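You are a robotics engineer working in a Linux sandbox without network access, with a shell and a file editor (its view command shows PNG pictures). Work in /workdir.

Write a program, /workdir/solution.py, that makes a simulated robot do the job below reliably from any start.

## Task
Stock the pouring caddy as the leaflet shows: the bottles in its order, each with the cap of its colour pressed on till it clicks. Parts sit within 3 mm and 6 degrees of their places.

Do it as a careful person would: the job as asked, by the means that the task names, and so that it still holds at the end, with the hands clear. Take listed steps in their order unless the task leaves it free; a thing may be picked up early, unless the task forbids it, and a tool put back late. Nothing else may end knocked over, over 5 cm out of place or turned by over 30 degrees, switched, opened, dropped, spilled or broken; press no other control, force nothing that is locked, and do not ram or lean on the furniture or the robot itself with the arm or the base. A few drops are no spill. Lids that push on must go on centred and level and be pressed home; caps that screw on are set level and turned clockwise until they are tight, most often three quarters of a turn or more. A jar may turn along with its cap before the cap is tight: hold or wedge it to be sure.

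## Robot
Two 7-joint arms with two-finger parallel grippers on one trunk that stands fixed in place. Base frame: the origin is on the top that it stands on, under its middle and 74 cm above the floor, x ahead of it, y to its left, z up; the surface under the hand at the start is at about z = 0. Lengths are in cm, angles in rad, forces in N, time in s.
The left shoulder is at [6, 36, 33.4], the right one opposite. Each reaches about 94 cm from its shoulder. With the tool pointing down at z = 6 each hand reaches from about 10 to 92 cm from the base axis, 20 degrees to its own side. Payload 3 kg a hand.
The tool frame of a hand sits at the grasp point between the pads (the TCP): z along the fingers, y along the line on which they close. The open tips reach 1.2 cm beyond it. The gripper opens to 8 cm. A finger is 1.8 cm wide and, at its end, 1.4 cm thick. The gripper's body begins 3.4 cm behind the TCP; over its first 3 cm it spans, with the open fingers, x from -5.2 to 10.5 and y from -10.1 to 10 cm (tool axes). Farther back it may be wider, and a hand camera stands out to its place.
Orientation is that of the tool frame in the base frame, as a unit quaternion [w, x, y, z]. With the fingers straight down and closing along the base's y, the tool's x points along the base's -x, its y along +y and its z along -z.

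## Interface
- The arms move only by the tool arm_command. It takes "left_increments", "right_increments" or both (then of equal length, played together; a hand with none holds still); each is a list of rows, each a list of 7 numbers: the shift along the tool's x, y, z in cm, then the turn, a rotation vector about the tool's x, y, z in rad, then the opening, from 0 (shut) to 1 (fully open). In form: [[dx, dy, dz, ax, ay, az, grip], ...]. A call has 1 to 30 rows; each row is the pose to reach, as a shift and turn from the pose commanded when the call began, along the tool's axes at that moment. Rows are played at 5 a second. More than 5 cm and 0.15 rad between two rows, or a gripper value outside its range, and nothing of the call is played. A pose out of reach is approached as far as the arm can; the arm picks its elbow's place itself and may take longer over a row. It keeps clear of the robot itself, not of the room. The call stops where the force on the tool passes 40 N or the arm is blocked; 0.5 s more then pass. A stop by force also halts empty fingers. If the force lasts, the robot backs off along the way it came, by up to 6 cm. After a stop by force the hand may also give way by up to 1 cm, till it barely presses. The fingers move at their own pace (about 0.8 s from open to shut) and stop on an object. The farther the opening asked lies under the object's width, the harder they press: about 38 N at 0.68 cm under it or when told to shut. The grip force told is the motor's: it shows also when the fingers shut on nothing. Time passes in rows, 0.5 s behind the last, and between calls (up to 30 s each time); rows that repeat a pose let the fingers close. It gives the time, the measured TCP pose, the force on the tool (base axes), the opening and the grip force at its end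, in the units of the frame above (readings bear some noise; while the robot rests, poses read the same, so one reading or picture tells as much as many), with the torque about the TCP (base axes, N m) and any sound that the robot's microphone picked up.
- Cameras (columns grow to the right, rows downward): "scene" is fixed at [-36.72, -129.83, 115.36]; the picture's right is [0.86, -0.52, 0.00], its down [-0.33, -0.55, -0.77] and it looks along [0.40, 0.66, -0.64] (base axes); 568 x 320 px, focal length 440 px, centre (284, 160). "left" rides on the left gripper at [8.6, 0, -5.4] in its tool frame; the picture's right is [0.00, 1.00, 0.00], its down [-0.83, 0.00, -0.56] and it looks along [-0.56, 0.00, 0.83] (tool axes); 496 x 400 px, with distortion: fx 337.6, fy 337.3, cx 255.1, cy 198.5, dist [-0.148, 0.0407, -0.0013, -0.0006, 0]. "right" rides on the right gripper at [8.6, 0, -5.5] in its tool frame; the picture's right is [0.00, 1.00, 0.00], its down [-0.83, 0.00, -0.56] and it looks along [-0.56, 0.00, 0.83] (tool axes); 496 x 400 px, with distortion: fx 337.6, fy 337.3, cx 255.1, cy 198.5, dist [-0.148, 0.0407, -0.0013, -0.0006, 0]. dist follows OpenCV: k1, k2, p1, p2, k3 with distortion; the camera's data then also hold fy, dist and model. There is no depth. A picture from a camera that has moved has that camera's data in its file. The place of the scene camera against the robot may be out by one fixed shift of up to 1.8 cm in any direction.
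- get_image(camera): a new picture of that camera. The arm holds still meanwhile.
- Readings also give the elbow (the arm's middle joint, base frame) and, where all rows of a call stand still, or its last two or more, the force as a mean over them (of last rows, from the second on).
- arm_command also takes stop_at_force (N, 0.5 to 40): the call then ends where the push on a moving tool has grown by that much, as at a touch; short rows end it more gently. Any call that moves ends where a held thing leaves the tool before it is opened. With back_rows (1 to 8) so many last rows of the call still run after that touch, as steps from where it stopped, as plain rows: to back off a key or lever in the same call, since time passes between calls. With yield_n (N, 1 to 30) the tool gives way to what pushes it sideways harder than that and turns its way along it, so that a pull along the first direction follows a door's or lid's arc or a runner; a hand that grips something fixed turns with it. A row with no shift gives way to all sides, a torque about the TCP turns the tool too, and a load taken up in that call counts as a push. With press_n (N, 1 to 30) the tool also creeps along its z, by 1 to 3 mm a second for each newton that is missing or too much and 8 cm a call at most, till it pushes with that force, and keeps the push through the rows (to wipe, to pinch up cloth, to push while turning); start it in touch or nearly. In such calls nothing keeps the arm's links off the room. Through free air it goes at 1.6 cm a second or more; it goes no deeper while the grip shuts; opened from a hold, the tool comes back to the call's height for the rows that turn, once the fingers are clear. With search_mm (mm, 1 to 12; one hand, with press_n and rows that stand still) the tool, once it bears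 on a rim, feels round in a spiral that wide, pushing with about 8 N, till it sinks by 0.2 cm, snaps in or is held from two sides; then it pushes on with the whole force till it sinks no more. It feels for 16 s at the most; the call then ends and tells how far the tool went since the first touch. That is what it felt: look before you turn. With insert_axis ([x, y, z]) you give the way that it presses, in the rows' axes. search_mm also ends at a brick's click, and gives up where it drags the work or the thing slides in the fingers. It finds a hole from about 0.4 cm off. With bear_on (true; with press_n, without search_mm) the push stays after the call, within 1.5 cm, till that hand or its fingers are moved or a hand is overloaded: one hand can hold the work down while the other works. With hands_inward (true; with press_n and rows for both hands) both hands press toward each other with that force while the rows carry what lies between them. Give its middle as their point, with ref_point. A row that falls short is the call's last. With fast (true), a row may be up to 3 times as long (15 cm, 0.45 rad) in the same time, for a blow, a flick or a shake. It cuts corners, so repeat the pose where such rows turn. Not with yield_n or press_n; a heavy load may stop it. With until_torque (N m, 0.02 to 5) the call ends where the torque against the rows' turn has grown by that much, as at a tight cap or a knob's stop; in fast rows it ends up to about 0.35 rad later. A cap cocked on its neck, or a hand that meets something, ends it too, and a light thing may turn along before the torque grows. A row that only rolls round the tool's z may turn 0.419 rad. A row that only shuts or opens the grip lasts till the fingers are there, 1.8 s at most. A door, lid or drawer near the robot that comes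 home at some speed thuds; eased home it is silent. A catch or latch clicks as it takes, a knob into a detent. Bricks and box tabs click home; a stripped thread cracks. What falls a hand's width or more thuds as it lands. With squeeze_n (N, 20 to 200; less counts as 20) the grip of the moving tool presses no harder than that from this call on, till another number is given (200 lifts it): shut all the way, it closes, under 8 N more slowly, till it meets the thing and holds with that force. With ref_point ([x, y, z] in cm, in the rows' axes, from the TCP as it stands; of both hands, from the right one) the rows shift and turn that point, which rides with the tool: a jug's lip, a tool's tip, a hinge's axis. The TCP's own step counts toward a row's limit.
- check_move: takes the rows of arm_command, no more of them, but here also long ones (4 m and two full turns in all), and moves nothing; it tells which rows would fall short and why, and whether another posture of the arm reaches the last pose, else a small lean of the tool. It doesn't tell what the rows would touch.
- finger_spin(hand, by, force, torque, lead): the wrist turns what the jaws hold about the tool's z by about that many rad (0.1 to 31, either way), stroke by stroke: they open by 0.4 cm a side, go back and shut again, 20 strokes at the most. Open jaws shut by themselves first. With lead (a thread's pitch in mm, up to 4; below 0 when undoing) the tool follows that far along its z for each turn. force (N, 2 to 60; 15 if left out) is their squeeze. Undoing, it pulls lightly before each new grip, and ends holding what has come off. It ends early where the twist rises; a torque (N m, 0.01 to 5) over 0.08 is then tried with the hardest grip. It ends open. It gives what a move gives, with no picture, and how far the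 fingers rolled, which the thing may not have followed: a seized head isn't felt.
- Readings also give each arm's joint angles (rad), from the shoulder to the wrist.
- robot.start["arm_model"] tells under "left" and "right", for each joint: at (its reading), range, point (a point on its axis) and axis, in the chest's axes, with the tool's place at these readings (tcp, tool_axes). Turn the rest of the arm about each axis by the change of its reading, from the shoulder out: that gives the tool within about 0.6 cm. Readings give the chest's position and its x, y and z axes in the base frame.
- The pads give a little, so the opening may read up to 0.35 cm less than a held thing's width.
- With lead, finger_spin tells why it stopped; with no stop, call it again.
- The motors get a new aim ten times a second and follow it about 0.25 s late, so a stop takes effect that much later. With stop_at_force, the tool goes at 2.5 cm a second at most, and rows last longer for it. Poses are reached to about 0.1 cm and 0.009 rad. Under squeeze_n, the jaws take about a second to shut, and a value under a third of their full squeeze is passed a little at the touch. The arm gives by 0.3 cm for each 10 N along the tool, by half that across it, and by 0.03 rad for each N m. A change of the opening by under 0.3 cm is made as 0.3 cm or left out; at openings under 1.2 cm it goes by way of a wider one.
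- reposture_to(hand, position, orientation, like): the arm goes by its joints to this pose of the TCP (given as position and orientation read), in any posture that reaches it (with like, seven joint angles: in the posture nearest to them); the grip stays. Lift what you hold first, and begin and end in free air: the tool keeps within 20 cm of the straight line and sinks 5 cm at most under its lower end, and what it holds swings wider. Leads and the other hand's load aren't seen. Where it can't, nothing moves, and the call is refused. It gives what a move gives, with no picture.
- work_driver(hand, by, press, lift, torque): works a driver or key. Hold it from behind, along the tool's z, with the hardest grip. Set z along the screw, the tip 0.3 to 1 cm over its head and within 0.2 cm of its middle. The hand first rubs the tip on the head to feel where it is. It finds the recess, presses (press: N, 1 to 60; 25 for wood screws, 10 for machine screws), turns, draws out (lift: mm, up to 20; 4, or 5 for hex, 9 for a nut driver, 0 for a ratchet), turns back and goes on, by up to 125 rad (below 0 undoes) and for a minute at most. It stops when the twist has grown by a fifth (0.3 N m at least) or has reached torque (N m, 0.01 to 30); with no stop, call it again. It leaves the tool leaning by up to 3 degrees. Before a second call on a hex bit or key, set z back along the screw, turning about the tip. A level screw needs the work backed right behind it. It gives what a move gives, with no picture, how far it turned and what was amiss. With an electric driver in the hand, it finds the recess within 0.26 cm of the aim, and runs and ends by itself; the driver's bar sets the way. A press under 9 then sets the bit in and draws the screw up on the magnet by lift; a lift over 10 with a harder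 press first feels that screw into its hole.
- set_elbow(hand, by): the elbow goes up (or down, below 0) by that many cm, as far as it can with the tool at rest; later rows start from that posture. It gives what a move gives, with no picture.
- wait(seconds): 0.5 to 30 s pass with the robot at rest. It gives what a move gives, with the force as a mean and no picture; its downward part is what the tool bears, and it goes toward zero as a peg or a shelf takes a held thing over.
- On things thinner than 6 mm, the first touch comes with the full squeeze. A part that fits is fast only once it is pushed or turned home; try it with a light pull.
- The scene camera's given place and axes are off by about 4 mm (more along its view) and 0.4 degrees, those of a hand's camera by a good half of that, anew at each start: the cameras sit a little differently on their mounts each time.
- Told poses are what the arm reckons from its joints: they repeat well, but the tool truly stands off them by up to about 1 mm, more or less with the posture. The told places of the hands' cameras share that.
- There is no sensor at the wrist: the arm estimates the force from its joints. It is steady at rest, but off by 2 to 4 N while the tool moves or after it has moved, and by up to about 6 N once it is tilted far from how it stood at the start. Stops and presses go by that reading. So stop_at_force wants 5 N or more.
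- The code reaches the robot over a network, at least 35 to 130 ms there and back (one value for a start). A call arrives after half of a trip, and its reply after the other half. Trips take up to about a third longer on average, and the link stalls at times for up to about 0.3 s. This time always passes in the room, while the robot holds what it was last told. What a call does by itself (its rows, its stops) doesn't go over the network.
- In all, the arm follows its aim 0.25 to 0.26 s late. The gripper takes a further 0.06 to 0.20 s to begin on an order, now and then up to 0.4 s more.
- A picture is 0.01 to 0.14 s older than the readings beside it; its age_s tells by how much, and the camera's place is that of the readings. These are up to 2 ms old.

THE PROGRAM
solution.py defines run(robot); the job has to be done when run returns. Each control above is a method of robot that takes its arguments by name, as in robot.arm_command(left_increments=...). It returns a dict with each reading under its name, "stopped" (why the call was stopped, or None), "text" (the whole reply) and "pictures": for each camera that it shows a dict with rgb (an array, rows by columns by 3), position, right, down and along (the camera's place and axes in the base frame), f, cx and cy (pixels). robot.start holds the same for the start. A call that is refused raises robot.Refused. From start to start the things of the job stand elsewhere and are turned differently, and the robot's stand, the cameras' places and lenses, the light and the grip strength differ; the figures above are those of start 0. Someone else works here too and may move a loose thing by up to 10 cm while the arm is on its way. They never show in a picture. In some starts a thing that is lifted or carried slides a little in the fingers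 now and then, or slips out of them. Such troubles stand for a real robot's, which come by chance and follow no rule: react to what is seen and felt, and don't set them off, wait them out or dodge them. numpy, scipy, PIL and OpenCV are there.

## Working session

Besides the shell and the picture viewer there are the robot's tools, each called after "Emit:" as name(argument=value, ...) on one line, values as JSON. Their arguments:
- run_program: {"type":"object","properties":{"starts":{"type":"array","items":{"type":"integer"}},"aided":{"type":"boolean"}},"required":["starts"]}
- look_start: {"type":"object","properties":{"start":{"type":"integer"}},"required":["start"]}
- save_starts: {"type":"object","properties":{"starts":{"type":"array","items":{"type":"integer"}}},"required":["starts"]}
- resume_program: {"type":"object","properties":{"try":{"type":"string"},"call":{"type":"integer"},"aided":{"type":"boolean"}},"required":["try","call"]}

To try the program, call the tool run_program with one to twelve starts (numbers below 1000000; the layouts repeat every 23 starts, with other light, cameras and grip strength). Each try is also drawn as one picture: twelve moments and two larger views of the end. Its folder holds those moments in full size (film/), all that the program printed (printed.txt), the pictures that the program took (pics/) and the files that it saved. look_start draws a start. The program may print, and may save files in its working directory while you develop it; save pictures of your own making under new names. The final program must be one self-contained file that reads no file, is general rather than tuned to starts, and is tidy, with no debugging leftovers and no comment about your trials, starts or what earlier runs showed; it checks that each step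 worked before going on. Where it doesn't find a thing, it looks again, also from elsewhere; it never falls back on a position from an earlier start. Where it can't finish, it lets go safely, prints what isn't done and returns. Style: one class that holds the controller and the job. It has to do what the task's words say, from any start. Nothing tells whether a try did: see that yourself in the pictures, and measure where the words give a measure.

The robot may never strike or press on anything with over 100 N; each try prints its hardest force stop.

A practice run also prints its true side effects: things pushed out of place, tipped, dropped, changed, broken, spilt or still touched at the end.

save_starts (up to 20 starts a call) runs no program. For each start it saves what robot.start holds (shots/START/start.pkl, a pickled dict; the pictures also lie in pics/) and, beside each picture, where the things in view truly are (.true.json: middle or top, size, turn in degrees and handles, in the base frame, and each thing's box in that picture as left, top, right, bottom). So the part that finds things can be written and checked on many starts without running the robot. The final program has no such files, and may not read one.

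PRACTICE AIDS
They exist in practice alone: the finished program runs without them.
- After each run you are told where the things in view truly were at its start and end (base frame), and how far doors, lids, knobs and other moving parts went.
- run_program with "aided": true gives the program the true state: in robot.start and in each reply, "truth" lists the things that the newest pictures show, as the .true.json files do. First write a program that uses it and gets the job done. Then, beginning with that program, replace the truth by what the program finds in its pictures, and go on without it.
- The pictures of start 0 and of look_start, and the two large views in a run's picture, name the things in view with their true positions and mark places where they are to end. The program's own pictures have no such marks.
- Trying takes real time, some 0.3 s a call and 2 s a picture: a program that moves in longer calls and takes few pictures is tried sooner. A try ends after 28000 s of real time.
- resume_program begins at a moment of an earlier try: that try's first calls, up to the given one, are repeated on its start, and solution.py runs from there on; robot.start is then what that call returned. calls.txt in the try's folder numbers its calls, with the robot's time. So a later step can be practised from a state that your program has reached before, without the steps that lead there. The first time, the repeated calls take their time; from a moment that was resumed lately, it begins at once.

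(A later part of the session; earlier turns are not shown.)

```bash
cd /workdir; cat src/80_job.py; cat src/60_seeing.py
```

```text
    # ---- the job

    def is_ready(self, thing):
        """Tells if what the thing belongs in or on is in its own place."""
        return thing.host.pose is not None and (thing.host is self.caddy or thing.host in self.done)

    def is_seated(self, thing):
        """Tells if the thing was last seen in its seat."""
        if thing.pose is None or thing.base is not thing.host or thing.shape is CAP:
            return False
        off = inverse(thing.goal) @ thing.pose
        return norm(off[:3, 3] * (0.6, 0.6, 1) if thing in self.done else off[:3, 3]) < 0.35 and lean(off) < 0.09

    def recover(self):
        """Gets the hands clear of the table after a setback."""
        for hand in HANDS:
            if self.carries(hand):
                with suppress(Setback):
                    self.check_load()
            if not self.load and self.opening[hand] == 0:
                self.set_fingers(hand, max(self.read(hand, "finger_gap") + 0.8, 1.3))
            self.rise(hand)
            if not self.load and self.opening[hand] < FULL_GAP:
                self.set_fingers(hand, FULL_GAP)

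    def check_seat(self, thing, pictures):
        """Counts the thing as done if the pictures show it in its seat; else it is stuck or lost."""
        is_seen = self.note(thing, self.sight_seated(thing, pictures), thing.host)
        if is_seen and self.is_seated(thing):
            self.done.add(thing)
            self.move(thing, thing.goal)
        else:
            self.done.discard(thing)
            self.move(thing, thing.pose if is_seen else None)

    def step(self, thing):
        """Takes the thing one move nearer to its seat."""
        self.find_lost(thing)
        if not self.load and thing in self.unfaced:
            self.face(thing)
        if self.is_seated(thing):
            self.done.add(thing)
            return
        if not self.load:
            self.take(thing)
        hand, is_due = self.load.hand, self.load.thing is thing
        self.deliver(thing)
        if is_due and thing.base and thing not in self.done:
            self.move(thing, None)
            picture = self.picture(hand)
            self.review(picture, self.caddy)
            self.check_seat(thing, [picture])

    def put_in(self, thing):
        """Works on a thing until it is in its seat, cannot be found or has been tried often enough."""
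        self.setbacks = 0
        for _ in range(ATTEMPTS):
            try:
                self.step(thing)
            except Setback as setback:
                print(f"{thing}: {setback}")
                self.setbacks, self.misses = self.setbacks + 1, self.misses + 1
                self.recover()
            if thing in self.done or {thing, self.caddy} & self.given_up:
                break
        if self.load:
            self.let_go()

    def inspect(self):
        """Checks that all that has been put in the caddy is still in its seat; a cap has been checked by its click."""
        if pictures := self.caddy.pose is not None and self.look_round(self.caddy.middle[:2], 38):
            self.refit_caddy(pictures)
            for thing in self.stock:
                if thing in self.done and thing.shape is not CAP and self.is_ready(thing):
                    self.check_seat(thing, pictures)

    def start_up(self):
        """Lifts both hands and draws them back from whatever stands ahead."""
        for hand in HANDS:
            self.calibrate(hand, self.robot.start["pictures"][hand])
            pose = self.tool(hand)
            pose[2, 3] = max(pose[2, 3], 39)
            self.glide(hand, pose)
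            pose[0, 3] = min(pose[0, 3], 44)
            self.glide(hand, pose)

    def work(self):
        try:
            self.start_up()
            self.survey()
            for _ in range(PASSES):
                self.given_up.clear()
                for thing in self.stock:
                    if thing not in self.done and (thing.host is self.caddy or thing.host in self.done):
                        self.put_in(thing)
                self.inspect()
                if self.done == set(self.stock):
                    break
            for hand in HANDS:
                self.park(hand, self.parks(hand)[0])
        except Setback as setback:
            print(f"Stopped: {setback}")
            if self.load:
                self.let_go()
        for thing in self.stock:
            if thing not in self.done:
                print(f"Not done: the {thing} is not in its place.")


def run(robot):
    CaddyStocker(robot).work()
    # ---- seeing

    def calibrate(self, hand, data):
        """Measures how the camera sits on its hand, from where it shows the open pads."""
        self.pad_views[hand].append(Picture(data, hand, np.eye(4), CAMERA, []))
        found = fit(Thing(PADS, "black", np.eye(4)), self.pad_views[hand], [], (0.14, 0.14, 0.3, 0.0015, 0.0015, 0.0015), CAMERA)
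        if found.score > 0.5:
            self.mount[hand][:] = inverse(found.pose) @ CAMERA

    def picture(self, hand):
        self.call("wait", seconds=0.5)
        data = self.robot.get_image(camera=hand)["pictures"][hand]
        if self.read(hand, "finger_gap") > FULL_GAP - 0.05 and len(self.pad_views[hand]) < 5:
            self.calibrate(hand, data)
        arms = arm_solids(OTHER[hand], self.posture(OTHER[hand]), -3.4) + arm_solids(hand, self.posture(hand))[:12]
        fingers = [solid for side in HANDS for solid in finger_solids(self.tool(side), self.read(side, "finger_gap"))]
        picture = Picture(data, hand, self.tool(hand), self.mount[hand], TRUNK + arms + fingers, self.wood[hand])
        picture.balance(self.solids())
        self.wood[hand] = picture.wood
        return picture

    def look(self, points, distance, slants, headings=around(12), without=(), earlier=(), hands=None):
        """A picture from the place that shows most of the points, away from where the earlier ones were taken."""
        eyes = np.array([shift(*points.mean(0)) @ turn("z", angle) @ turn("y", -slant) @ shift(z=distance)
                         for slant in slants for angle in headings]) @ DOWN @ turn("z", np.pi / 2)
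        tools, solids = eyes @ inverse(CAMERA), self.solids(*without)
        shown = np.array([replace(self.pad_views["left"][0], tool=tool, robot=TRUNK + finger_solids(tool, FULL_GAP))
                         .shows(points, solids).mean() for tool in tools])
        view_costs = 8 * (1 - shown) + sum(4 * np.exp(-3 * norm(eyes[:, :3, 3] - old.eye) / distance) for old in earlier)
        for _ in range(4):
            options = []
            for hand in hands or ([self.load.hand] if self.load else HANDS):
                postures, index = solve_postures(hand, tools, 33)
                park = self.posture(OTHER[hand]) if self.carries(OTHER[hand]) else self.parks(OTHER[hand])[0]
                costs, scene = self.effort(hand, postures, park) + view_costs[index], self.scene(hand, park, CRUISE - 1.5)
                for batch in np.array_split(np.argsort(costs), len(costs) // 150 + 1) if len(costs) else ():
                    free = batch[arm_room(hand, postures[batch], self.spheres(hand), *scene) > 1.5]
                    if len(free):
                        options.append((costs[free[0]], hand, postures[free[0]], park))
                        break
            if options:
                _, hand, posture, park = min(options)
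                with suppress(Setback):
                    self.travel(hand, posture, park)
                    return self.picture(hand)
        raise Setback("no place to look from")

    def overview(self, places, distance, slants=(0, 0.25, 0.5), earlier=()):
        """Pictures of the table around each of the places that can be looked at."""
        pictures = []
        for place in places:
            points = table_grid(np.subtract(place, 0.4 * distance), np.add(place, 0.45 * distance), 0.1 * distance).reshape(-1, 3)
            with suppress(Setback):
                pictures.append(self.look(points, distance, slants, earlier=earlier))
                pictures[-1].robot += self.held().solids if self.load else []
        return pictures

    def look_round(self, place, distance, earlier=()):
        """Pictures of the table around a place from above and from two sides, other than the earlier ones."""
        pictures = []
        for slants in ((0, 0.25, 0.4), (0.5, 0.7), (0.5, 0.7)):
            pictures += self.overview([place], distance, slants, [*earlier, *pictures])
        return pictures

    def move(self, thing, pose):
        """Notes a thing's pose, or with None that it is lost or lifted; what is in or on it goes along."""
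        old, thing.pose = thing.pose, pose
        if old is not None:
            self.last_seen[thing] = replace(thing, pose=old)
        for rider in self.things:
            if rider.base is thing and pose is not None and rider in self.done:
                self.move(rider, rider.goal)
            elif rider.base is thing and rider.pose is not None:
                self.move(rider, None if pose is None else pose @ inverse(old) @ rider.pose)

    def note(self, thing, sighting, base=None):
        """Takes a sighting for true if it is clear enough, and tells if it is; less will do in a seat, and for a caddy with things in it."""
        if base and base is thing.host:
            is_clear = sighting.score > max((0.4 if thing in self.done else 0.7) * thing.shape.sure, thing.shape.chance)
        else:
            is_clear = sighting.score > (0.6 if thing is self.caddy and self.done else 1) * thing.shape.sure
        if is_clear:
            self.move(thing, sighting.pose)
            thing.base = base
        return is_clear

    def alike(self, thing):
        """The solids of what has or may have the same colour as the thing."""
        colours = ("white", "blue", "teal") if thing.colour == "black" else (thing.colour,)
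        others = [other for other in self.things if other.colour not in colours or other is thing]
        room = [BEHIND_TABLE, *(self.room_solids if self.free is not None else [])]
        return self.solids(*others) + room + (TRUNK if thing.colour in MUTED else [])

    def sight_resting(self, thing, pictures, grid):
        """The best sighting of a thing in its usual rest somewhere on the grid, and the best one elsewhere."""
        solids = self.solids(thing)
        poses = likely_poses(thing, thing.shape.rests[0], pictures, grid, solids, solids + TRUNK, 4)
        if thing is self.caddy:  # Seen in part, it also matches the picture one well further on.
            poses = [pose @ shift(x) for pose in poses[:4] for x in (0, -PITCH, PITCH)]
        for reach in (0.7, 0.3):
            sightings = [sight(replace(thing, pose=pose), pictures, solids, sliding(replace(thing, pose=pose), reach)) for pose in poses]
            poses = [sighting.pose for sighting in sightings]
        best = best_of(sightings)
        return best, best_of(rival for rival in sightings if norm((rival.pose - best.pose)[:3, 3]) > 3)

    def spot(self, thing, pictures, grid):
        """Searches the pictures for a thing in its usual rest; tells if it is clearly there."""
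        best, _ = self.sight_resting(thing, pictures, grid)
        if best.score:
            self.last_seen[thing] = replace(thing, pose=best.pose)
        return self.note(thing, best)

    def spot_stock(self, pictures, grid):
        """Finds the loose stock: first what is least mistakable, since a thing that is known is not taken for another."""
        def doubt(thing):
            best, rival = self.sight_resting(thing, pictures, grid)
            return thing.shape is CAP, (rival.score - best.score) / thing.shape.sure

        for thing in sorted((thing for thing in self.stock if thing.shape not in PLATES), key=doubt):
            self.spot(thing, pictures, grid)

    def spot_leaflet(self, pictures, grid):
        """Finds the leaflet's stand by the strip of table that its foot covers."""
        covered = 1 - 2 * colour_map(pictures, "wood", grid, 0, self.solids())
        poses = best_footprints(covered, grid, LEAFLET.points, np.linspace(-0.3, 0.3, 31), 1)
        self.leaflet.pose = poses[0] if poses else None

    def spot_rack(self, pictures, grid):
        """Finds the rack, which hardly stands out from the table, together with what stands in it."""
        plates = (thing for thing in self.stock if thing.shape in PLATES)
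        slots = {thing: slot for thing, slot in zip(plates, RACK_SLOTS) if thing.base is self.rack or thing not in self.last_seen}
        inmates = [replace(thing, pose=slot) for thing, slot in slots.items()]
        parts = [part._replace(points=carry(inmate.pose, part.points)) for inmate in inmates for part in inmate.shape.parts]
        whole = replace(RACK, parts=RACK.parts + parts, solids=RACK.solids + [solid for inmate in inmates for solid in inmate.solids])
        solids, sightings = self.solids(self.rack, *slots), []
        for inmate in inmates[:1]:
            for pose in likely_poses(inmate, shift(z=0.5), pictures, grid, solids, (), 3):
                pose = fit(replace(inmate, pose=pose), pictures, solids, (0.4, 0.4, 0, 0, 0, 0.15)).pose
                guesses = [pose @ flip @ inverse(twin.pose) for flip in inmate.shape.turns for twin in inmates if twin.shape is inmate.shape]
                sightings += [fit(Thing(whole, "teal", guess), pictures, solids, (0.3, 0.3, 0, 0, 0, 0.06)) for guess in guesses]
        if self.note(self.rack, best_of(sightings)):
            for thing, slot in slots.items():
                thing.pose, thing.base = self.rack.pose @ slot, self.rack

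    def survey(self):
        """Finds the caddy, then the leaflet, the stock and the bounds of the room."""
        pictures = []
        for place in itertools.product((27, 40, 15), (12, -15, 42, -42)):
            pictures += self.overview([place], 48)
            if pictures and self.spot(self.caddy, pictures, table_grid((0, -70), (60, 80))):
                break
        else:
            raise Setback("the caddy was not found")
        y = self.caddy.middle[1]
        self.grid = table_grid((-6, y - 70), (80, y + 70))
        places = [(x, y + side) for side, rows in zip((42, 14, -14, -42), itertools.cycle(((18, 50), (50, 18)))) for x in rows]
        pictures += self.overview(places, 46)
        self.spot(self.caddy, pictures, self.grid)
        near = self.grid[20:-25, 40:-30]
        self.spot_leaflet(pictures, table_grid((36, y - 40), (64, y + 40)))
        self.spot_rack(pictures, near)
        self.spot_stock(pictures, near)
        self.find_lost(self.caddy)
        self.free, room = chart_table(pictures, self.grid, self.solids())
        self.room_solids = room + (UNSEEN_ROOM[1:2] if self.leaflet.pose is None else [])

    def refit_caddy(self, pictures):
        if self.caddy.pose is not None:
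            self.note(self.caddy, sight(self.caddy, pictures, self.solids(self.caddy), sliding(self.caddy, 0.3)))

    def find(self, thing):
        """Looks for a lost thing: around where it was last, then all over the table, from ever new sides."""
        y, last = self.grid[..., 1].mean(), self.last_seen.get(thing)
        places = [] if last is None else [(last.middle[:2], 36), (last.middle[:2], 28)]
        pictures = []
        for place, distance in places + [((x, y + side), 38) for side in (0, 34, -34) for x in (52, 20)]:
            pictures += self.look_round(place, distance, pictures)
            if pictures:
                self.locate(thing, pictures[-6:], table_grid(np.subtract(place, 24), np.add(place, 24)))
            if thing.pose is not None:
                if last is not None and norm(thing.middle - last.middle) < 0.5:
                    self.faint.add(thing)
                if thing.shape.mouth:
                    self.unfaced.add(thing)
                self.given_up.discard(thing)
                return
        self.missed[thing].clear()
        self.given_up.add(thing)
        raise Setback(f"the {thing} was not found")

    def locate(self, thing, pictures, grid):
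        """Notes where the pictures show a lost thing: in its seat, in the rack, or anyhow and anywhere on the grid."""
        if thing is self.caddy:
            self.spot(thing, pictures, self.grid)
        elif thing is self.rack or thing.shape in PLATES and thing not in self.last_seen:
            self.spot_rack(pictures, self.grid)
        else:
            self.refit_caddy(pictures)
            seated, racked = self.sight_seated(thing, pictures), self.sight_racked(thing, pictures)
            fallen = sight_fallen(self.last_seen.get(thing, thing), pictures, grid, self.solids(), self.alike(thing), self.missed[thing])
            best = clearest(best_of((seated if seated.score > thing.shape.chance else racked, racked)), fallen)
            if best is seated or best is racked:
                self.note(thing, best, thing.host if best is seated else self.rack)
            elif self.note(thing, best) and self.caddy.pose is not None:
                is_sunk = (np.abs(carry(inverse(self.caddy.pose) @ best.pose, thing.shape.skin)) < CADDY.parts[0].points.max(0) - 0.5).all(1).any()
                thing.base = self.caddy if is_sunk and abs(best.pose[2, 2]) > 0.95 else None

    def find_lost(self, due):
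        """Finds what has got lost, since it may be in the way; only the thing that is due must be found."""
        for thing in self.things:
            if thing.pose is None and thing is not self.leaflet and not (self.load and self.load.thing is thing):
                if thing in (due, self.caddy):
                    self.find(thing)
                elif thing not in self.done | self.given_up:
                    with suppress(Setback):
                        self.find(thing)

    def sight_racked(self, thing, pictures):
        """The best sighting of the thing in a free slot of the rack."""
        slots = self.rack.pose @ RACK_SLOTS if self.rack.pose is not None and thing.shape in PLATES else ()
        taken = [other.pose[:3, 3] for other in self.stock if other.base is self.rack and other.pose is not None]
        return best_of(self.resight(replace(thing, pose=slot, base=self.rack), pictures, self.solids())
                       for slot in slots if all(norm(slot[:3, 3] - foot) > 2 for foot in taken))

    def sight_seated(self, thing, pictures):
        """The best sighting of the thing in its seat or stuck on its way in."""
        def at(height, aside, along):
            spread = aside, aside, along, aside / 4, aside / 4, 0.02 * (thing.shape.spins < ROUND)
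            return sight(replace(thing, pose=shift(z=height) @ thing.goal), pictures, self.solids(thing), spread)

        if not self.is_ready(thing):
            return best_of(())
        return clearest(best_of(at(0, aside, 0.05) for aside in (0.06, 0.12)), *(at(share * thing.shape.entry, 0.12, 0.4) for share in (0.5, 1)))

    def resight(self, thing, pictures, solids, doubt=1):
        """Looks for a thing close to where it is taken to be: leaning in the rack, slid on a level surface, or askew."""
        if thing.base is self.rack:
            return sight(thing, pictures, solids, doubt * np.array((0.08, 0.04, 0.04, 0.025, 0.012, 0.01)), thing.pose, TRUST)
        if thing.is_level:
            return sight(thing, pictures, solids, sliding(thing, 0.3 * doubt), trust=TRUST)
        askew, level = sight(thing, pictures, solids, *tumbling(thing, 0.15 * doubt), TRUST), laid_down(thing.shape, thing.pose)
        if thing.base or apart(thing.shape, thing.pose, level) > 1:
            return askew
        return clearest(self.resight(replace(thing, pose=level), pictures, solids, doubt), askew)

    def review(self, picture, wanted):
        """Refits the wanted thing and the loose ones in a picture, and notices those that are gone from their places."""
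        lost = []
        for thing in self.things:
            if thing.pose is None or thing is self.leaflet or thing.base and thing is not wanted:
                continue
            solids = self.solids(thing) + (self.held().solids if self.load else [])
            shown = picture.shows(thing.probes, solids)
            least = 0.7 if thing is not wanted else 0.05 if thing is self.caddy else 0.3
            if shown.mean() > least and norm(picture.eye - thing.middle) < 40:
                if thing is self.caddy and unit(picture.eye - thing.probes[shown].mean(0))[2] < 0.5:
                    continue  # A grazing view tells little about how far off it is.
                found = self.resight(thing, [picture], solids)
                if thing is wanted and found.score < thing.shape.sure:
                    found = clearest(found, self.resight(thing, [picture], solids, 3))
                is_bare = likeness(picture.tones(thing.probes[shown]), "wood").mean() > 0.6
                if found.score > 0.5 * thing.shape.sure:
                    self.move(thing, found.pose)
                elif shown.mean() > 0.7 and thing.base in (None, self.rack) and thing not in self.faint and (thing is wanted or is_bare):
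                    lost.append(thing)
        for thing in lost:
            self.move(thing, None)
        if lost:
            raise Setback(f"the {lost[0]} is no longer where it was")

    def face(self, thing):
        """Finds out on which side a hollow thing has its mouth, by looking at the sides that may have it."""
        shape, pictures = thing.shape, []
        twins = shift(*shape.middle) @ turn("y", around(shape.mouth.twins)) @ shift(*-shape.middle)
        evidence, headings = np.zeros(len(twins)), around(24)
        for _ in range(5):
            doubtful = twins[evidence > evidence.max() - 0.1]
            outwards = unit(carry(thing.pose @ doubtful, shape.mouth.rim).mean(1) - thing.middle)
            is_facing = ((turn("z", headings) @ turn("y", -0.7))[:, :3, 2] @ outwards.T).max(1) > 0.5
            if len(doubtful) == 1 or not is_facing.any():
                break
            try:
                pictures.append(self.look(thing.probes, 27, (0.6, 0.75), headings[is_facing], [thing], pictures))
            except Setback:
                return
            self.review(pictures[-1], thing)
            evidence += [openness(pictures[-1], replace(thing, pose=thing.pose @ twin), self.solids(thing)) for twin in twins]
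        thing.pose = thing.pose @ twins[np.argmax(evidence)]
        self.unfaced.discard(thing)
```

```bash
cd /workdir; cat src/50_motion.py; cat dev/b.sh; cat dev/sb.py | head -40; ls runs | tail -30
```

```text
# ------------------------------------------------------------------------ controller and job

CRUISE = 13.5  # Height above which hands and loads cross the table.
ATTEMPTS, PASSES = 12, 3
# Until the room has been seen, the arms keep out of the far part of the table and from beside it.
UNSEEN_ROOM = [box((64, -200, 0), (200, 200, 200)), box((CLEAR_AHEAD, -200, 0), (200, 200, 30)), *sides(-44, 44)]
BEHIND_TABLE = box((-200, -200, -0.5), (0, 200, 0))
# A way to bring a hand down on a thing in that pose: from which posture, with the other arm in which,
# and the direction from which it makes the last stretch.
Reach = namedtuple("Reach", "cost hand grip pose posture park lift")
# How a hand leaves again: along lift up to a level, then straight to the place at which it started in that posture.
WayOut = namedtuple("WayOut", "lift level start posture")
Load = namedtuple("Load", "thing hand grip")


def cheapest(reaches):
    return min(reaches, key=lambda reach: reach.cost, default=None)


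class Setback(Exception):
    """A step did not work."""


class CaddyStocker:
    """Drives the robot and does the job."""

    def __init__(self, robot):
        self.robot = robot
        self.reading = dict(robot.start)
        self.rng = np.random.default_rng(0)
        self.opening = dict.fromkeys(HANDS, FULL_GAP)
        self.mount = {hand: CAMERA.copy() for hand in HANDS}
        self.wood = dict.fromkeys(HANDS, WOOD)
        self.pad_views = {hand: [] for hand in HANDS}
        self.shunned = {hand: [] for hand in HANDS}
        self.caddy, self.rack, self.leaflet = Thing(CADDY, "brown"), Thing(RACK, "wood"), Thing(LEAFLET, "white")
        self.stock = stock_list(self.caddy)
        self.things = [self.caddy, self.rack, self.leaflet, *self.stock]
        self.room_solids = UNSEEN_ROOM
        self.grid = self.free = None         # Points on the table, and which of them have nothing strange on them.
        self.way_out = {}                    # For a hand that is down, how it came there.
        self.load = None
        self.last_seen = {}
        self.missed = defaultdict(list)      # For a thing, the poses in which the fingers did not get it.
        self.unfaced = {thing for thing in self.stock if thing.shape is CAP}  # Their mouths may be at either end.
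        self.faint = set()                   # Things that are hard to see, so that not seeing them means little.
        self.given_up = set()                # Lost things that have been searched for in vain.
        self.done = set()
        self.setbacks = self.misses = 0      # Setbacks with the thing that is due, and since the last pick.
        self.heard = ""

    # ---- talking to the robot

    def call(self, control, **arguments):
        """Runs a control and returns why it was stopped, if it was."""
        try:
            reply = getattr(self.robot, control)(**arguments)
        except self.robot.Refused as refusal:
            raise Setback(f"{control} was refused: {refusal}") from refusal
        self.reading.update(reply)
        self.heard += reply.get("heard") or ""
        return reply["stopped"]

    def read(self, hand, name):
        return np.array(self.reading[f"{hand}_{name}"], float)

    def tool(self, hand):
        pose = shift(*self.read(hand, "position"))
        pose[:3, :3] = Rotation.from_quat(np.roll(self.read(hand, "orientation"), -1)).as_matrix()
        return pose

    def posture(self, hand):
        return self.read(hand, "joint angles")

    def play(self, hand, steps, **options):
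        rows = [[*map(float, step), self.opening[hand] / FULL_GAP] for step in steps]
        return self.call("arm_command", **{f"{hand}_increments": rows}, **options)

    def glide(self, hand, *goals, stride=3.0, start=None, **options):
        """Moves the tool along straight lines through the goals, by at most stride for each row; tells why it did not arrive.

        The moves count from where the tool is, or from start: where it would be if nothing pressed on it.
        """
        rows, start = [np.zeros(6)], self.tool(hand) if start is None else start
        for goal in goals:
            way = six_of(inverse(start) @ goal) - rows[-1]
            count = int(max(norm(way[:3]) / stride, norm(way[3:]) / min(0.1, stride / 5))) + 1
            rows += list(rows[-1] + np.linspace(0, way, min(count, 30 // len(goals)) + 1)[1:])
        stopped = self.play(hand, rows[1:], **options)
        return stopped or not self.has_reached(hand, goals[-1]) and f"the {hand} arm falls short"

    def has_reached(self, hand, goal):
        miss = six_of(inverse(goal) @ self.tool(hand))
        return norm(miss[:3]) < 0.45 and norm(miss[3:]) < 0.04

    def approach(self, hand, *goals, **options):
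        """Like glide, but not to arrive is a setback, after which the arm shuns the postures of that way down."""
        stopped = self.glide(hand, *goals, **options)
        if not self.has_reached(hand, goals[-1]):
            self.shunned[hand] += [self.posture(hand), self.way_out[hand].posture]
            raise Setback(stopped)

    def set_fingers(self, hand, opening, **options):
        self.opening[hand] = float(np.clip(opening, 0, FULL_GAP))
        self.play(hand, [np.zeros(6)], **options)

    # ---- planning motions

    def solids(self, *without):
        return [solid for thing in self.things if thing.pose is not None and thing not in without for solid in thing.solids]

    def scene(self, hand, other, level, *without):
        """The solids and the zones that an arm must keep clear of, with the other in that posture and the table at that level."""
        arm = arm_solids(OTHER[hand], other)
        return (Solids(TRUNK + arm + self.room_solids + self.solids(*without) + [floor_at(level)]),
                Solids(FOOT_ZONES + [solid._replace(pad=solid.pad + BERTH) for solid in arm]))

    def carries(self, hand):
        return self.load is not None and self.load.hand == hand

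    def spheres(self, hand):
        """The hand, with its load."""
        spheres = hand_spheres(self.opening[hand])
        return with_load(spheres, self.load.thing, self.load.grip) if self.carries(hand) else spheres

    def is_at(self, hand, posture):
        return np.abs(self.posture(hand) - posture).max() < 0.2

    def parks(self, hand):
        """Where the arm can wait, the nearest first."""
        return sorted(PARKS, key=lambda park: norm(park - self.posture(hand)))

    def aversion(self, hand, postures, other):
        """High for postures at a joint's limit, folded, close to the other arm's shoulder, and where the robot would not go before."""
        wrists, shoulder = carry(link_frames(hand, postures)[:, 8], [(0, 0, -13)]), link_spheres(link_frames(OTHER[hand], other), (1, 2))
        costs = 4 * ramp(-sphere_gap(wrists, np.array([12]), *shoulder), -2.5, 5) + 4 * np.exp(-limit_room(postures) / 0.04).sum(1)
        elbow, roll, wrist = postures[:, 3], np.abs(postures[:, 4]), postures[:, 5]
        costs += 4 * ramp(elbow, 2.95, 0.12) + 8 * ramp(elbow, 2.78, 0.12) * ramp(-np.abs(roll - 1.6), -0.5, 0.2)
        costs += 2 * ramp(-wrist, -0.2, 0.5) * ramp(roll, 1.1, 0.6)
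        return costs + sum(4 * (np.abs(postures - shunned).max(1) < 0.4) for shunned in self.shunned[hand])

    def effort(self, hand, postures, park):
        """The cost of going to each posture, with the other arm parked there."""
        return posture_cost(postures, self.posture(hand)) + self.aversion(hand, postures, park) + 0.5 * (not self.is_at(OTHER[hand], park))

    def route(self, hand, goal):
        """Postures from the present one to the goal between which the arm can swing freely, high over the table."""
        ends, spheres, other = np.array([self.posture(hand), goal]), self.spheres(hand), self.posture(OTHER[hand])
        scenes = self.scene(hand, other, 0), [Solids([floor_at(CRUISE - 1.5)] + (self.held().solids if self.carries(OTHER[hand]) else []))]
        end_room = [arm_room(hand, ends, spheres, *scene) - slack for scene, slack in zip(scenes, (0.1, 1.0))]

        def spare(postures):
            """The room beyond what is wanted, which is less near the ends."""
            away = np.abs(postures[:, None] - ends).max(2)
            return np.min([arm_room(hand, postures, spheres, *scene) - np.minimum(1.5, (room + 4 * away).min(1))
                           for scene, room in zip(scenes, end_room)], axis=0)

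        def scatter(centres, width):
            """Roomy postures around the centres."""
            postures = centres + self.rng.normal(size=centres.shape) * self.rng.uniform(0.15, width, (len(centres), 1)) * (1, 0.8, 0.6, 0.8, 0.6, 0.7, 1)
            postures = np.clip(postures, JOINT_LOW + 0.1, JOINT_HIGH - 0.1)
            return postures[(spare(postures) > 1) & (link_frames(hand, postures)[:, 8, 2, 3] < 70)]

        def vias(stage, tips):
            """Postures around the straight way, at first the best of them, and later also some around the tips."""
            line = ends[0] + self.rng.uniform(size=(500, 1)) * (goal - ends[0])
            postures = scatter(line + self.rng.uniform(-0.7, 1.5, (500, 1)).clip(0) * (DRAWN_IN - line) * (DRAWN_IN != 0), 1.0)
            postures = postures[np.argsort(norm(postures[:, None] - ends).sum(1) + 0.4 * self.aversion(hand, postures, other))]
            return np.vstack([postures[::stage][:20], *(scatter(self.rng.choice(own, 100), 0.6)[:20] for own in tips if stage > 2)])

        if points := join(ends, vias, spare):
            return points
        raise Setback(f"no free way for the {hand} arm")

    def stray(self, hand, posture):
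        """How far the arm's links are from where they are in that posture."""
        frames = link_frames(hand, np.array([posture, self.posture(hand)]))
        return norm(frames[0, :, :3, 3] - frames[1, :, :3, 3])[[4, 5, 8]].max()

    def reposture(self, hand, posture):
        """Goes to a posture by the joints or, where the robot refuses that, by leading the tool along the same way."""
        pose, start = tool_at(hand, posture), self.posture(hand)
        try:
            stopped = self.call("reposture_to", hand=hand, position=pose[:3, 3].tolist(), like=posture.tolist(),
                                orientation=np.roll(Rotation.from_matrix(pose[:3, :3]).as_quat(), 1).tolist())
        except Setback:
            for via in np.linspace(start, posture, int(np.abs(posture - start).max() / 0.3) + 2)[1:]:
                if (stopped := self.glide(hand, tool_at(hand, via))) or self.stray(hand, via) > 8:
                    break
        if stopped:
            raise Setback(stopped)

    def swing(self, hand, goal):
        """Brings the arm to a posture, planning anew whenever it has left the route."""
        for slack in (2.5, 2.5, 6, 6, 6):
            points = self.route(hand, goal)
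            legs = [np.linspace(a, b, int(np.abs(b - a)[:6].max() / 0.9) + 2)[1:] for a, b in zip(points, points[1:])]
            for posture in np.vstack(legs):
                self.reposture(hand, posture)
                if not self.is_at(hand, posture):
                    break
            if self.stray(hand, goal) < slack and norm((self.tool(hand) - tool_at(hand, goal))[:3, 3]) < 1:
                return
        raise Setback(f"the {hand} arm has not reached its posture")

    def park(self, hand, posture):
        for _ in range(3):
            with suppress(Setback):
                if not self.is_at(hand, posture):
                    self.swing(hand, posture)
        if not self.is_at(hand, posture):
            raise Setback(f"the {hand} arm cannot get out of the way")

    def travel(self, hand, goal, park):
        """Parks the other arm, if need be after making way for it, and brings this one to a posture."""
        try:
            self.park(OTHER[hand], park)
        except Setback:
            self.park(hand, self.parks(hand)[0])
            self.park(OTHER[hand], park)
        try:
            self.swing(hand, goal)
        except Setback:
            self.shunned[hand].append(goal)
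            raise

    def come_down(self, hand, goal, lift, distance, **options):
        """Brings a hand to that distance from the goal, in the direction of lift, and notes the way back."""
        hover = shift(*distance * lift) @ goal
        self.way_out.setdefault(hand, WayOut(lift, hover[2, 3], self.tool(hand)[:3, 3], self.posture(hand)))
        self.approach(hand, hover, stride=1.5, **options)

    def rise(self, hand):
        """Takes a hand back the way it came down, also if its load slips out meanwhile."""
        if hand in self.way_out:
            lift, level, start, _ = self.way_out.pop(hand)
            for _ in range(2):
                tool = self.tool(hand)
                goals = shift(*max(level - tool[2, 3], 0) * lift / lift[2]) @ tool, shift(*start - tool[:3, 3]) @ tool
                if "left the tool" not in (self.glide(hand, *goals, stride=1.2) or ""):
                    break

#!/bin/bash
# b.sh RUN a b : brief log
W=${W:-135} /workdir/dev/p.sh $1 $2 $3 | grep -v "${X:-resight\|settle\|^==\|edge at\|TEXT\|neither\|release}" | sed 's/^ \[[0-9]*\] no pick/no pick/' | awk '!/^no pick/ || !s[$0]++' | uniq
"sb.py RUNPREFIX : setbacks per start, collapsed"
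import sys,glob,re,itertools
for d in sorted(glob.glob(f'/workdir/runs/{sys.argv[1]}_start*'),key=lambda d:int(d.split('start')[1])):
    n=0; ev=[]
    for l in open(d+'/log.txt'):
        m=re.match(r'(== | +)\[(\d+)\]',l)
        if m: n=m.group(2)
        if 'thud' in l: ev.append((n,'THUD'))
        elif l.startswith('survey') and "missing []" not in l: ev.append((n,l.split('caddy')[0].strip()))
        elif 'seated False' in l: ev.append((n,'unseated'))
        elif re.match(r'[a-z]+ [a-z ]+: ',l) and not l.startswith(('survey','not done')):
            t,w=l.strip().split(': ',1); w=w.replace('the '+t,'it').replace('neither hand can take it to its place','NOPLAN').replace('is no longer where it was','GONE').replace('is not in the fingers','EMPTY').replace('stopped in row','row').split('; the commanded')[0]
            ev.append((n,f'{t}: {w[:70]}'))
        elif 'Error' in l: ev.append((n,l.strip()[:60]))
    print(d.split('_')[-1],' | '.join(f'[{g[0][0]}] {k}'+(f' x{len(g)}' if len(g)>1 else '') for k,g in ((k,list(g)) for k,g in itertools.groupby(ev,key=lambda e:e[1]))))
027_start49
027_start50
027_start52
027_start58
027_start59
027_start60
027_start64
027_start65
027_start66
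027_start67
028_start50
028_start52
028_start58
028_start60
028_start64
028_start65
028_start66
028_start67
029_start68
029_start69
029_start70
029_start71
029_start72
029_start73
029_start74
029_start75
029_start76
029_start77
029_start78
029_start79
```

```bash
cd /workdir; cat src/30_kit.py
```

```text
# ----------------------------------------------------------------------------------- the kit

# A convex piece of a thing's outline. Its colour gates the search for its edges ("own" is the
# thing's colour); light is +1 or -1 if it is known to be lighter or darker than what is around it.
Part = namedtuple("Part", "points colour light", defaults=("own", 0))
# A way to hold a thing: the tool's pose in the thing's frame and the width between the pads.
# In a loose grip the thing may twist, so that is good only for taking it to a handier place.
Grip = namedtuple("Grip", "pose width cost loose", defaults=(False,))
# A hollow thing has the same outline in so many poses turned about its y. Its mouth tells them apart:
# the points on its rim are lighter by more than shade than those inside or, with none given, than the table.
Mouth = namedtuple("Mouth", "twins rim inside shade", defaults=(0.15,))
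ROUND = 24
UPRIGHT, ON_SIDE, ON_FACE, ON_HEAD = np.eye(4), turn("y", -np.pi / 2), turn("x", np.pi / 2), turn("y", np.pi)
ACROSS = turn("z", np.pi / 2)


def lathe(*profile, at=(0, 0)):
    return np.array([(at[0] + r * np.cos(a), at[1] + r * np.sin(a), z) for r, z in profile for a in around(32)])


def block(width, depth, *heights, at=(0, 0)):
    return np.array([(at[0] + i * width / 2, at[1] + j * depth / 2, z) for i in (-1, 1) for j in (-1, 1) for z in heights])


def border(width, depth, height):
    """Points round a rectangle."""
    ring = lathe((1, 0))
    return ring / np.abs(ring).max(1, keepdims=True) * (width / 2, depth / 2, 0) + height * UP


def blade(*profile):
    """A 3 mm plate in the xz plane, from half widths and heights."""
    return np.array([(i * half, j * 0.15, z) for half, z in profile for i in (-1, 1) for j in (-1, 1)])


def grips(width, *ways, cost=0.0, frame=UPRIGHT):
    """Grips that close along y, from (tilt in degrees toward x, TCP x, TCP z), each with the camera on either side."""
    return [Grip(frame @ shift(x, 0, z) @ turn("y", np.radians(tilt)) @ DOWN @ turn("z", side), width, cost + min(abs(tilt) / 15, 3))
            for tilt, x, z in ways for side in (0, np.pi)]


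def all_round(width, *spots, frame=UPRIGHT):
    """Grips on each of the spots (x, z), tilted from above to below."""
    return grips(width, *((tilt, x, z) for tilt in range(0, 181, 15) for x, z in spots), cost=2, frame=frame)


def edge_grips(width, *heights):
    """Grips across a plate at those heights, so shallow that the fingertips' lowest corners stay clear of what it lies on."""
    ways = [(tilt, 1.2 * np.sin(a) + 0.9 * abs(np.cos(a)) - 0.09, z + 1.2 * np.cos(a) - 0.9 * np.sin(a) * np.sign(90 - tilt))
            for tilt in (10, 25, 40, 45, 52, 60, 90, 120, 135) for a in [np.radians(tilt)] for z in heights]
    return grips(width, *ways, cost=2, frame=ACROSS)


def opening_for(grip):
    return max(grip.width + 0.9, 1.3)


def is_over_table(tools, grip):
    """In which of the tool poses the hand points downward and is clear of the table."""
    spheres = hand_spheres(opening_for(grip))
    return (tools[:, 2, 2] < -0.4) & ((carry(tools, spheres[:, :3])[..., 2] - spheres[:, 3]).min(1) > 0.05)


def with_load(spheres, thing, grip):
    own = thing.shape.spheres
    return np.vstack([spheres, np.c_[carry(inverse(grip.pose), own[:, :3]), own[:, 3]]])


@dataclass(frozen=True, eq=False)
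class Shape:
    """A kind of thing, in a frame that stands on the middle of its foot as it does in the caddy."""
    name: str
    parts: list
    solids: list
    spins: int = 2       # Turns about z under which it looks the same.
    grips: list = ()
    lies: list = (UPRIGHT,)  # How it can rest on a table, the usual way first.
    entry: float = 2.1   # Height over its seat at which it starts to slide in.
    drop: float = 0.5    # Height over its seat at which it may be let go.
    sure: float = 0.15   # Score from which a sighting of it counts,
    chance: float = 0.0  # and the score that stray edges may give it in its empty seat.
    spares: list = ()    # More grips, for when it has fallen over or is hemmed in.
    squeeze: int = 200
    lever: float = 9.0   # Gripped farther than this to the side of its middle, it pivots by its weight.
    corner: tuple = ()   # For sharp edges: x and y of the corner that goes in first, negated for a socket,
    cant: float = 0.7    # and how much lower than the far side that corner is held.
    mouth: Mouth = None

    @cached_property
    def points(self):
        return np.vstack([part.points for part in self.parts])

    @cached_property
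    def middle(self):
        return (self.points.min(0) + self.points.max(0)) / 2

    @cached_property
    def radius(self):
        return norm(self.points - self.middle).max()

    @cached_property
    def clearing(self):
        """How far a hand goes straight up from it, or with it, before it may go sideways."""
        return max(self.entry, 1.8) + 0.8

    @cached_property
    def probes(self):
        """Points spread through its first part."""
        points = self.parts[0].points
        return points[np.random.default_rng(0).integers(len(points), size=(60, 3))].mean(1)

    @cached_property
    def skin(self):
        """Its outermost points and some between them."""
        rng = np.random.default_rng(0)
        pairs, shares = self.points[rng.integers(len(self.points), size=(2, 120))], rng.uniform(size=(120, 1))
        return np.vstack([self.points[::1 + len(self.points) // 80], shares * pairs[0] + (1 - shares) * pairs[1]])

    @cached_property
    def turns(self):
        return turn("z", around(self.spins))

    @cached_property
    def spare_grips(self):
        """The spares in which the open hand is clear of the thing."""
        hands = [hand_spheres(opening_for(grip)) for grip in self.spares]
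        return [grip for grip, hand in zip(self.spares, hands) if Solids(self.solids).room(carry(grip.pose[None], hand[:, :3]), hand[:, 3]) > 0.2]

    @cached_property
    def ways_in(self):
        """For each corner that can lead: that corner, and the poses over the rim that edge it in.

        They are: canted above the opening, the corner dipped into it, the corner pressed against
        the opening's sides, upright, and centred.
        """
        ways, dip = [], 0.65 * self.cant
        for spin, side in itertools.product(self.turns[::max(self.spins // 12, 1)], (1, -1)):
            half = np.array([side * self.corner[0], self.corner[1], 0])
            corner, slope, outward = carry(spin, [half * np.sign(self.corner[0]), np.divide(
                self.cant / 2 * np.sign(self.corner[0]), half, out=np.zeros(3), where=half != 0), np.sign(half)])
            canted = shift(*corner) @ motion(np.r_[0, 0, 0, np.cross(UP, slope)]) @ shift(*-corner)
            steps = shifts([out * outward - depth * UP for out, depth in ((-0.3, -0.3), (-0.3, dip), (0.2, dip), (0.2, dip + 0.25), (0, dip + 0.45))])
            ways.append((corner, steps @ ([canted] * 3 + [UPRIGHT] * 2)))
        return ways

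    @cached_property
    def rests(self):
        """Its poses on a table, with its middle over the origin."""
        centred = [pose @ shift(*-self.middle) for pose in self.lies]
        return [shift(z=-carry(pose, self.points)[:, 2].min()) @ pose for pose in centred]

    def best_rest(self, grip):
        """The index of the first rest in which a hand with that grip is clear of the table."""
        return next((index for index, rest in enumerate(self.rests) if is_over_table(rest @ self.turns @ grip.pose, grip).any()), len(self.rests))

    @cached_property
    def spheres(self):
        half = self.points.max(0) - self.middle
        radius = half.min() if half.min() > 0.5 else 0.6
        spots = [np.linspace(radius - size, size - radius, int(np.ceil(size / radius - 0.1))) if size > 1.1 * radius else [0] for size in half]
        return np.array([(*self.middle + spot, 1.15 * radius + 0.1) for spot in itertools.product(*spots)])


ORDER = ("green", "red", "yellow", "purple", "orange", "blue")
DECK, FLOOR, RACK_TOP = 3.2, 1.1, 2.5
SURFACES = np.array([0, RACK_TOP, DECK])
PITCH = 5.4
WELLS = [(PITCH * (index - 2.5), 4.2) for index in range(6)]
POCKET, CUP_HOLE, STRAINER_HOLE, POST = (-11.8, -3.4), (-3.6, -3.4), (3.2, -3.4), (10.0, -3.4)
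SLOTS = [(15.5, -1.6), (15.5, -5.2)]
RIBS = (-1.3, 1.3)
RACK_SLOTS = [shift(u, 0, 0.5) @ turn("z", np.pi / 2) for u in (-7.5, -2.5, 2.5, 7.5)]

CADDY = Shape(
    "caddy",
    [Part(block(35.6, 15, 0, DECK), light=-1), Part(block(35.6, 15, DECK), None), Part(block(3.18, 3.18, 4.2, at=POST), None, 1),
     Part(block(7.94, 5.14, DECK, at=POCKET), None), *(Part(block(1.87, 0.42, DECK, at=at), None, -1) for at in SLOTS),
     *(Part(lathe((r, DECK), at=at), None) for at, r in [(CUP_HOLE, 1.96), (STRAINER_HOLE, 1.25)] + [(at, 1.85) for at in WELLS])],
    [box((x0, y0, 0), (x1, y1, top)) for x0, x1, y0, y1, top in (
        (-7.83, 17.8, -7.5, 7.5, DECK), (-17.8, -7, -0.83, 7.5, DECK), (-17.8, -7, -7.5, -5.97, DECK), (-17.8, -15.77, -7.5, 0, DECK),
        (-17.8, -7, -7.5, 0, FLOOR), (8.4, 11.6, -5, -1.8, 4.2))], spins=1, sure=0.3)
LEAFLET = Shape("leaflet", [Part(block(15, 42, 0, at=(7.5, 0)))], [box((0, -21.5, 0), (13, 21.5, 30.5), turn("y", np.pi / 6))])
RACK = Shape("rack", [Part(block(19, 6, RACK_TOP), None), Part(block(19, 6, 0, RACK_TOP), None, -1)],
             [box((-9.5, -3, 0), (9.5, 3, RACK_TOP))], spins=1)
BOTTLE = Shape(
    "bottle",
    [Part(lathe((1.7, 0), (1.8, 0.15), (1.8, 6.0), (1.65, 6.5), (1.2, 7.0))),
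     Part(lathe((1.13, 7.0), (1.13, 8.0)), "white"), Part(lathe((0.48, 8.0), (0.2, 9.8)), "white")],
    [drum(1.8, 0, 6.4), drum(1.4, 6.4, 7), drum(1.13, 7, 8), drum(0.4, 8, 9.8)], ROUND,
    grips(2.26, (0, 0, 8.25), (20, 0.2, 8.45), (35, 0.4, 8.5)) + grips(3.6, (45, 0.3, 5.5), cost=1), [UPRIGHT, ON_SIDE], sure=0.11,
    spares=grips(2.26, (50, 0.4, 8.4), (63, 0.4, 8.3), cost=2) + all_round(3.6, (0.3, 1.5), (0.3, 3.5), (0.3, 5.5)), squeeze=20, lever=3.0)
CAP = Shape(
    "cap", [Part(lathe((0.85, 0), (0.85, 2.15), (0.65, 2.4))), Part(lathe((0.85, 0), (0.85, 2.15)), None)], [drum(0.85, 0, 2.4)], ROUND,
    grips(1.7, (0, 0, 1.9), (45, 0.75, 1.55), (90, 0.5, 1.2), (122, 0.72, 0.2), (180, 0, 0.5)),
    [ON_SIDE, UPRIGHT, ON_HEAD], entry=1.8, drop=0, sure=0.29, mouth=Mouth(2, lathe((0.65, 0)), lathe((0.2, 0))))
SPLIT_CUP = Shape(
    "split cup", [Part(block(5, 7.8, 0, 5), None), Part(block(5, 7.8, 5), None, 1)],
    [box((-2.5, -3.9, 0), (2.5, 3.9, 0.3))] + [box(low, high, turn("z", side)) for side in (0, np.pi) for low, high in (
        ((2.2, -3.9, 0), (2.5, 3.9, 5)), ((-2.5, 3.6, 0), (2.5, 3.9, 5)))],
    grips=grips(0.3, (0, 0, 4.7), *((side * tilt, side * x, 4.9) for tilt, x in ((20, 0.4), (40, 0.8)) for side in (-1, 1)), frame=shift(y=3.75)),
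    lies=[UPRIGHT, ON_SIDE, ON_FACE, ON_HEAD], sure=0.3, corner=(2.5, 3.9), mouth=Mouth(4, border(4.7, 7.5, 5), border(3.4, 6.2, 5)),
    spares=all_round(5, (0, 0.5), (0, 4.5), (2.9, 0.6), (2.9, 4.4), frame=ACROSS))
DIVIDER = Shape(
    "divider", [Part(blade((2.15, 0), (2.15, 4.9), (1.1, 6.6)))], [box((-2.15, -0.15, 0), (2.15, 0.15, 5.7)), box((-1.4, -0.15, 5.7), (1.4, 0.15, 6.6))],
    grips=grips(0.3, (0, 0, 6.3)) + grips(0.3, (12, 2.2, 5.4), (18, 2.1, 5.6), (25, 2.0, 5.8), (35, 1.7, 6.1), cost=0.5),
    lies=[ON_FACE], entry=4.7, drop=3.5, corner=(2.15, 0), spares=edge_grips(4.3, 4.3))
STIRRER = Shape(
    "stirrer", [Part(block(1.8, 0.3, 0, 11.5), None)], [box((-0.9, -0.15, 0), (0.9, 0.15, 11.5))],
    grips=grips(0.3, *((tilt, 0, 10.6) for tilt in (0, 20, 40, 60))) + grips(1.8, (0, 0, 10.6), (20, 0, 10.6), (40, 0, 10.6), cost=2, frame=ACROSS),
    lies=[ON_FACE], sure=0.3, chance=0.42, corner=(0.9, 0), cant=0.6, spares=edge_grips(1.8, 10.5, 6.5, 1.0))
CANVAS = Shape(
    "canvas", [Part(block(5, 5, 0, 1.8), None, -1)], [box((-2.5, -2.5, 0), (2.5, 2.5, 1.8))], 4,
    grips(5, (0, 0, 1.45), (0, 1.2, 1.7), (20, 0, 1.7), (20, 1.2, 1.7), (35, 0.8, 1.7), (50, 0.8, 1.7)), [UPRIGHT, ON_SIDE, ON_HEAD],
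    entry=1.0, drop=0, sure=0.2, corner=(-1.65, -1.65), cant=0.45, mouth=Mouth(2, border(4.1, 4.1, 0), np.zeros((0, 3)), -0.45),
    spares=all_round(5, (0, 0.3), (2.1, 0.3), (2.1, 1.5)), squeeze=30)
STRAINER = Shape(
    "strainer", [Part(lathe((2.4, 4.4), (2.4, 5.3))), Part(lathe((1.1, 0), (1.2, 0.2), (1.2, 2.4)))],
    [drum(1.2, 0, 2.6), drum(1.8, 2.6, 4.0), drum(2.4, 4.0, 5.3)], ROUND, grips(4.8, (0, 0, 5.1), (20, 0, 5.2), (35, 0, 5.2), (50, 0, 5.2)),
    [UPRIGHT, turn("y", -1.29), turn("y", -2.0), ON_HEAD],  # Let go in the third way, it tips over into the second.
    spares=all_round(4.8, (0.2, 4.85)) + all_round(2.4, (0.2, 0.6)), squeeze=20)
MEASURING_CUP = Shape(
    "measuring cup", [Part(lathe((1.9, 0), (1.9, 4.8)))], [drum(1.9, 0, 4.8)], ROUND,
    grips(3.8, (0, 0, 4.4), (20, 0, 4.4), (35, 0, 4.4), (50, 0, 4.4)), [UPRIGHT, ON_SIDE, ON_HEAD],
    sure=0.2, corner=(1.9, 0), mouth=Mouth(2, lathe((1.76, 4.8)), lathe((1.2, 4.8)), 0.03),
    spares=all_round(3.8, (0.3, 0.4), (0.3, 2.4), (0.3, 4.4)), squeeze=20)
PLATES = (DIVIDER, STIRRER)
PAD_PROFILE = [(0.947, -0.589)] + [(0.377 + 0.57 * np.cos(a), 0.566 + 0.57 * np.sin(a)) for a in np.linspace(0, np.pi / 2, 5)]
PADS = Shape("open pads", [Part(np.array([(i * x, side * y, z) for x, z in PAD_PROFILE for i in (-1, 1) for y in (4.04, 4.91)]), None, -1)
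                           for side in (-1, 1)], [])


@dataclass(eq=False)
class Thing:
    shape: Shape
    colour: str
    pose: np.ndarray = None   # None while it is lost or in a hand.
    host: "Thing" = None      # What it belongs in or on,
    seat: np.ndarray = None   # and where, in that thing's frame.
    base: "Thing" = None      # What it is in or on now.

    def __str__(self):
        return f"{self.colour} {self.shape.name}"

    @property
    def middle(self):
        return carry(self.pose, [self.shape.middle])[0]

    @property
    def probes(self):
        return carry(self.pose, self.shape.probes)

    @property
    def solids(self):
        return [solid._replace(pose=self.pose @ solid.pose) for solid in self.shape.solids]

    @property
    def is_level(self):
        """Tells if it is taken to lie in one of its rests."""
        return np.isclose(np.array(self.shape.lies)[:, 2, 2], self.pose[2, 2], 0, 1e-6).any()

    @property
    def goal(self):
        return self.host.pose @ self.seat


def stock_list(caddy):
    """The things that go into the caddy, in the order of the leaflet's steps."""
    def thing(shape, colour, host, at, height, angle=0.0):
        return Thing(shape, colour, None, host, shift(*at, height) @ turn("z", angle))

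    bottles = [thing(BOTTLE, colour, caddy, well, FLOOR) for colour, well in zip(ORDER, WELLS)]
    cup = thing(SPLIT_CUP, "white", caddy, POCKET, FLOOR, np.pi / 2)
    return [*bottles, *(thing(CAP, bottle.colour, bottle, (0, 0), 8.0) for bottle in bottles),
            cup, *(thing(DIVIDER, "teal", cup, (0, rib), 0.3) for rib in RIBS),
            thing(CANVAS, "black", caddy, POST, DECK), thing(STRAINER, "pink", caddy, STRAINER_HOLE, FLOOR),
            thing(MEASURING_CUP, "sky", caddy, CUP_HOLE, FLOOR), *(thing(STIRRER, "birch", caddy, slot, FLOOR) for slot in SLOTS)]
```

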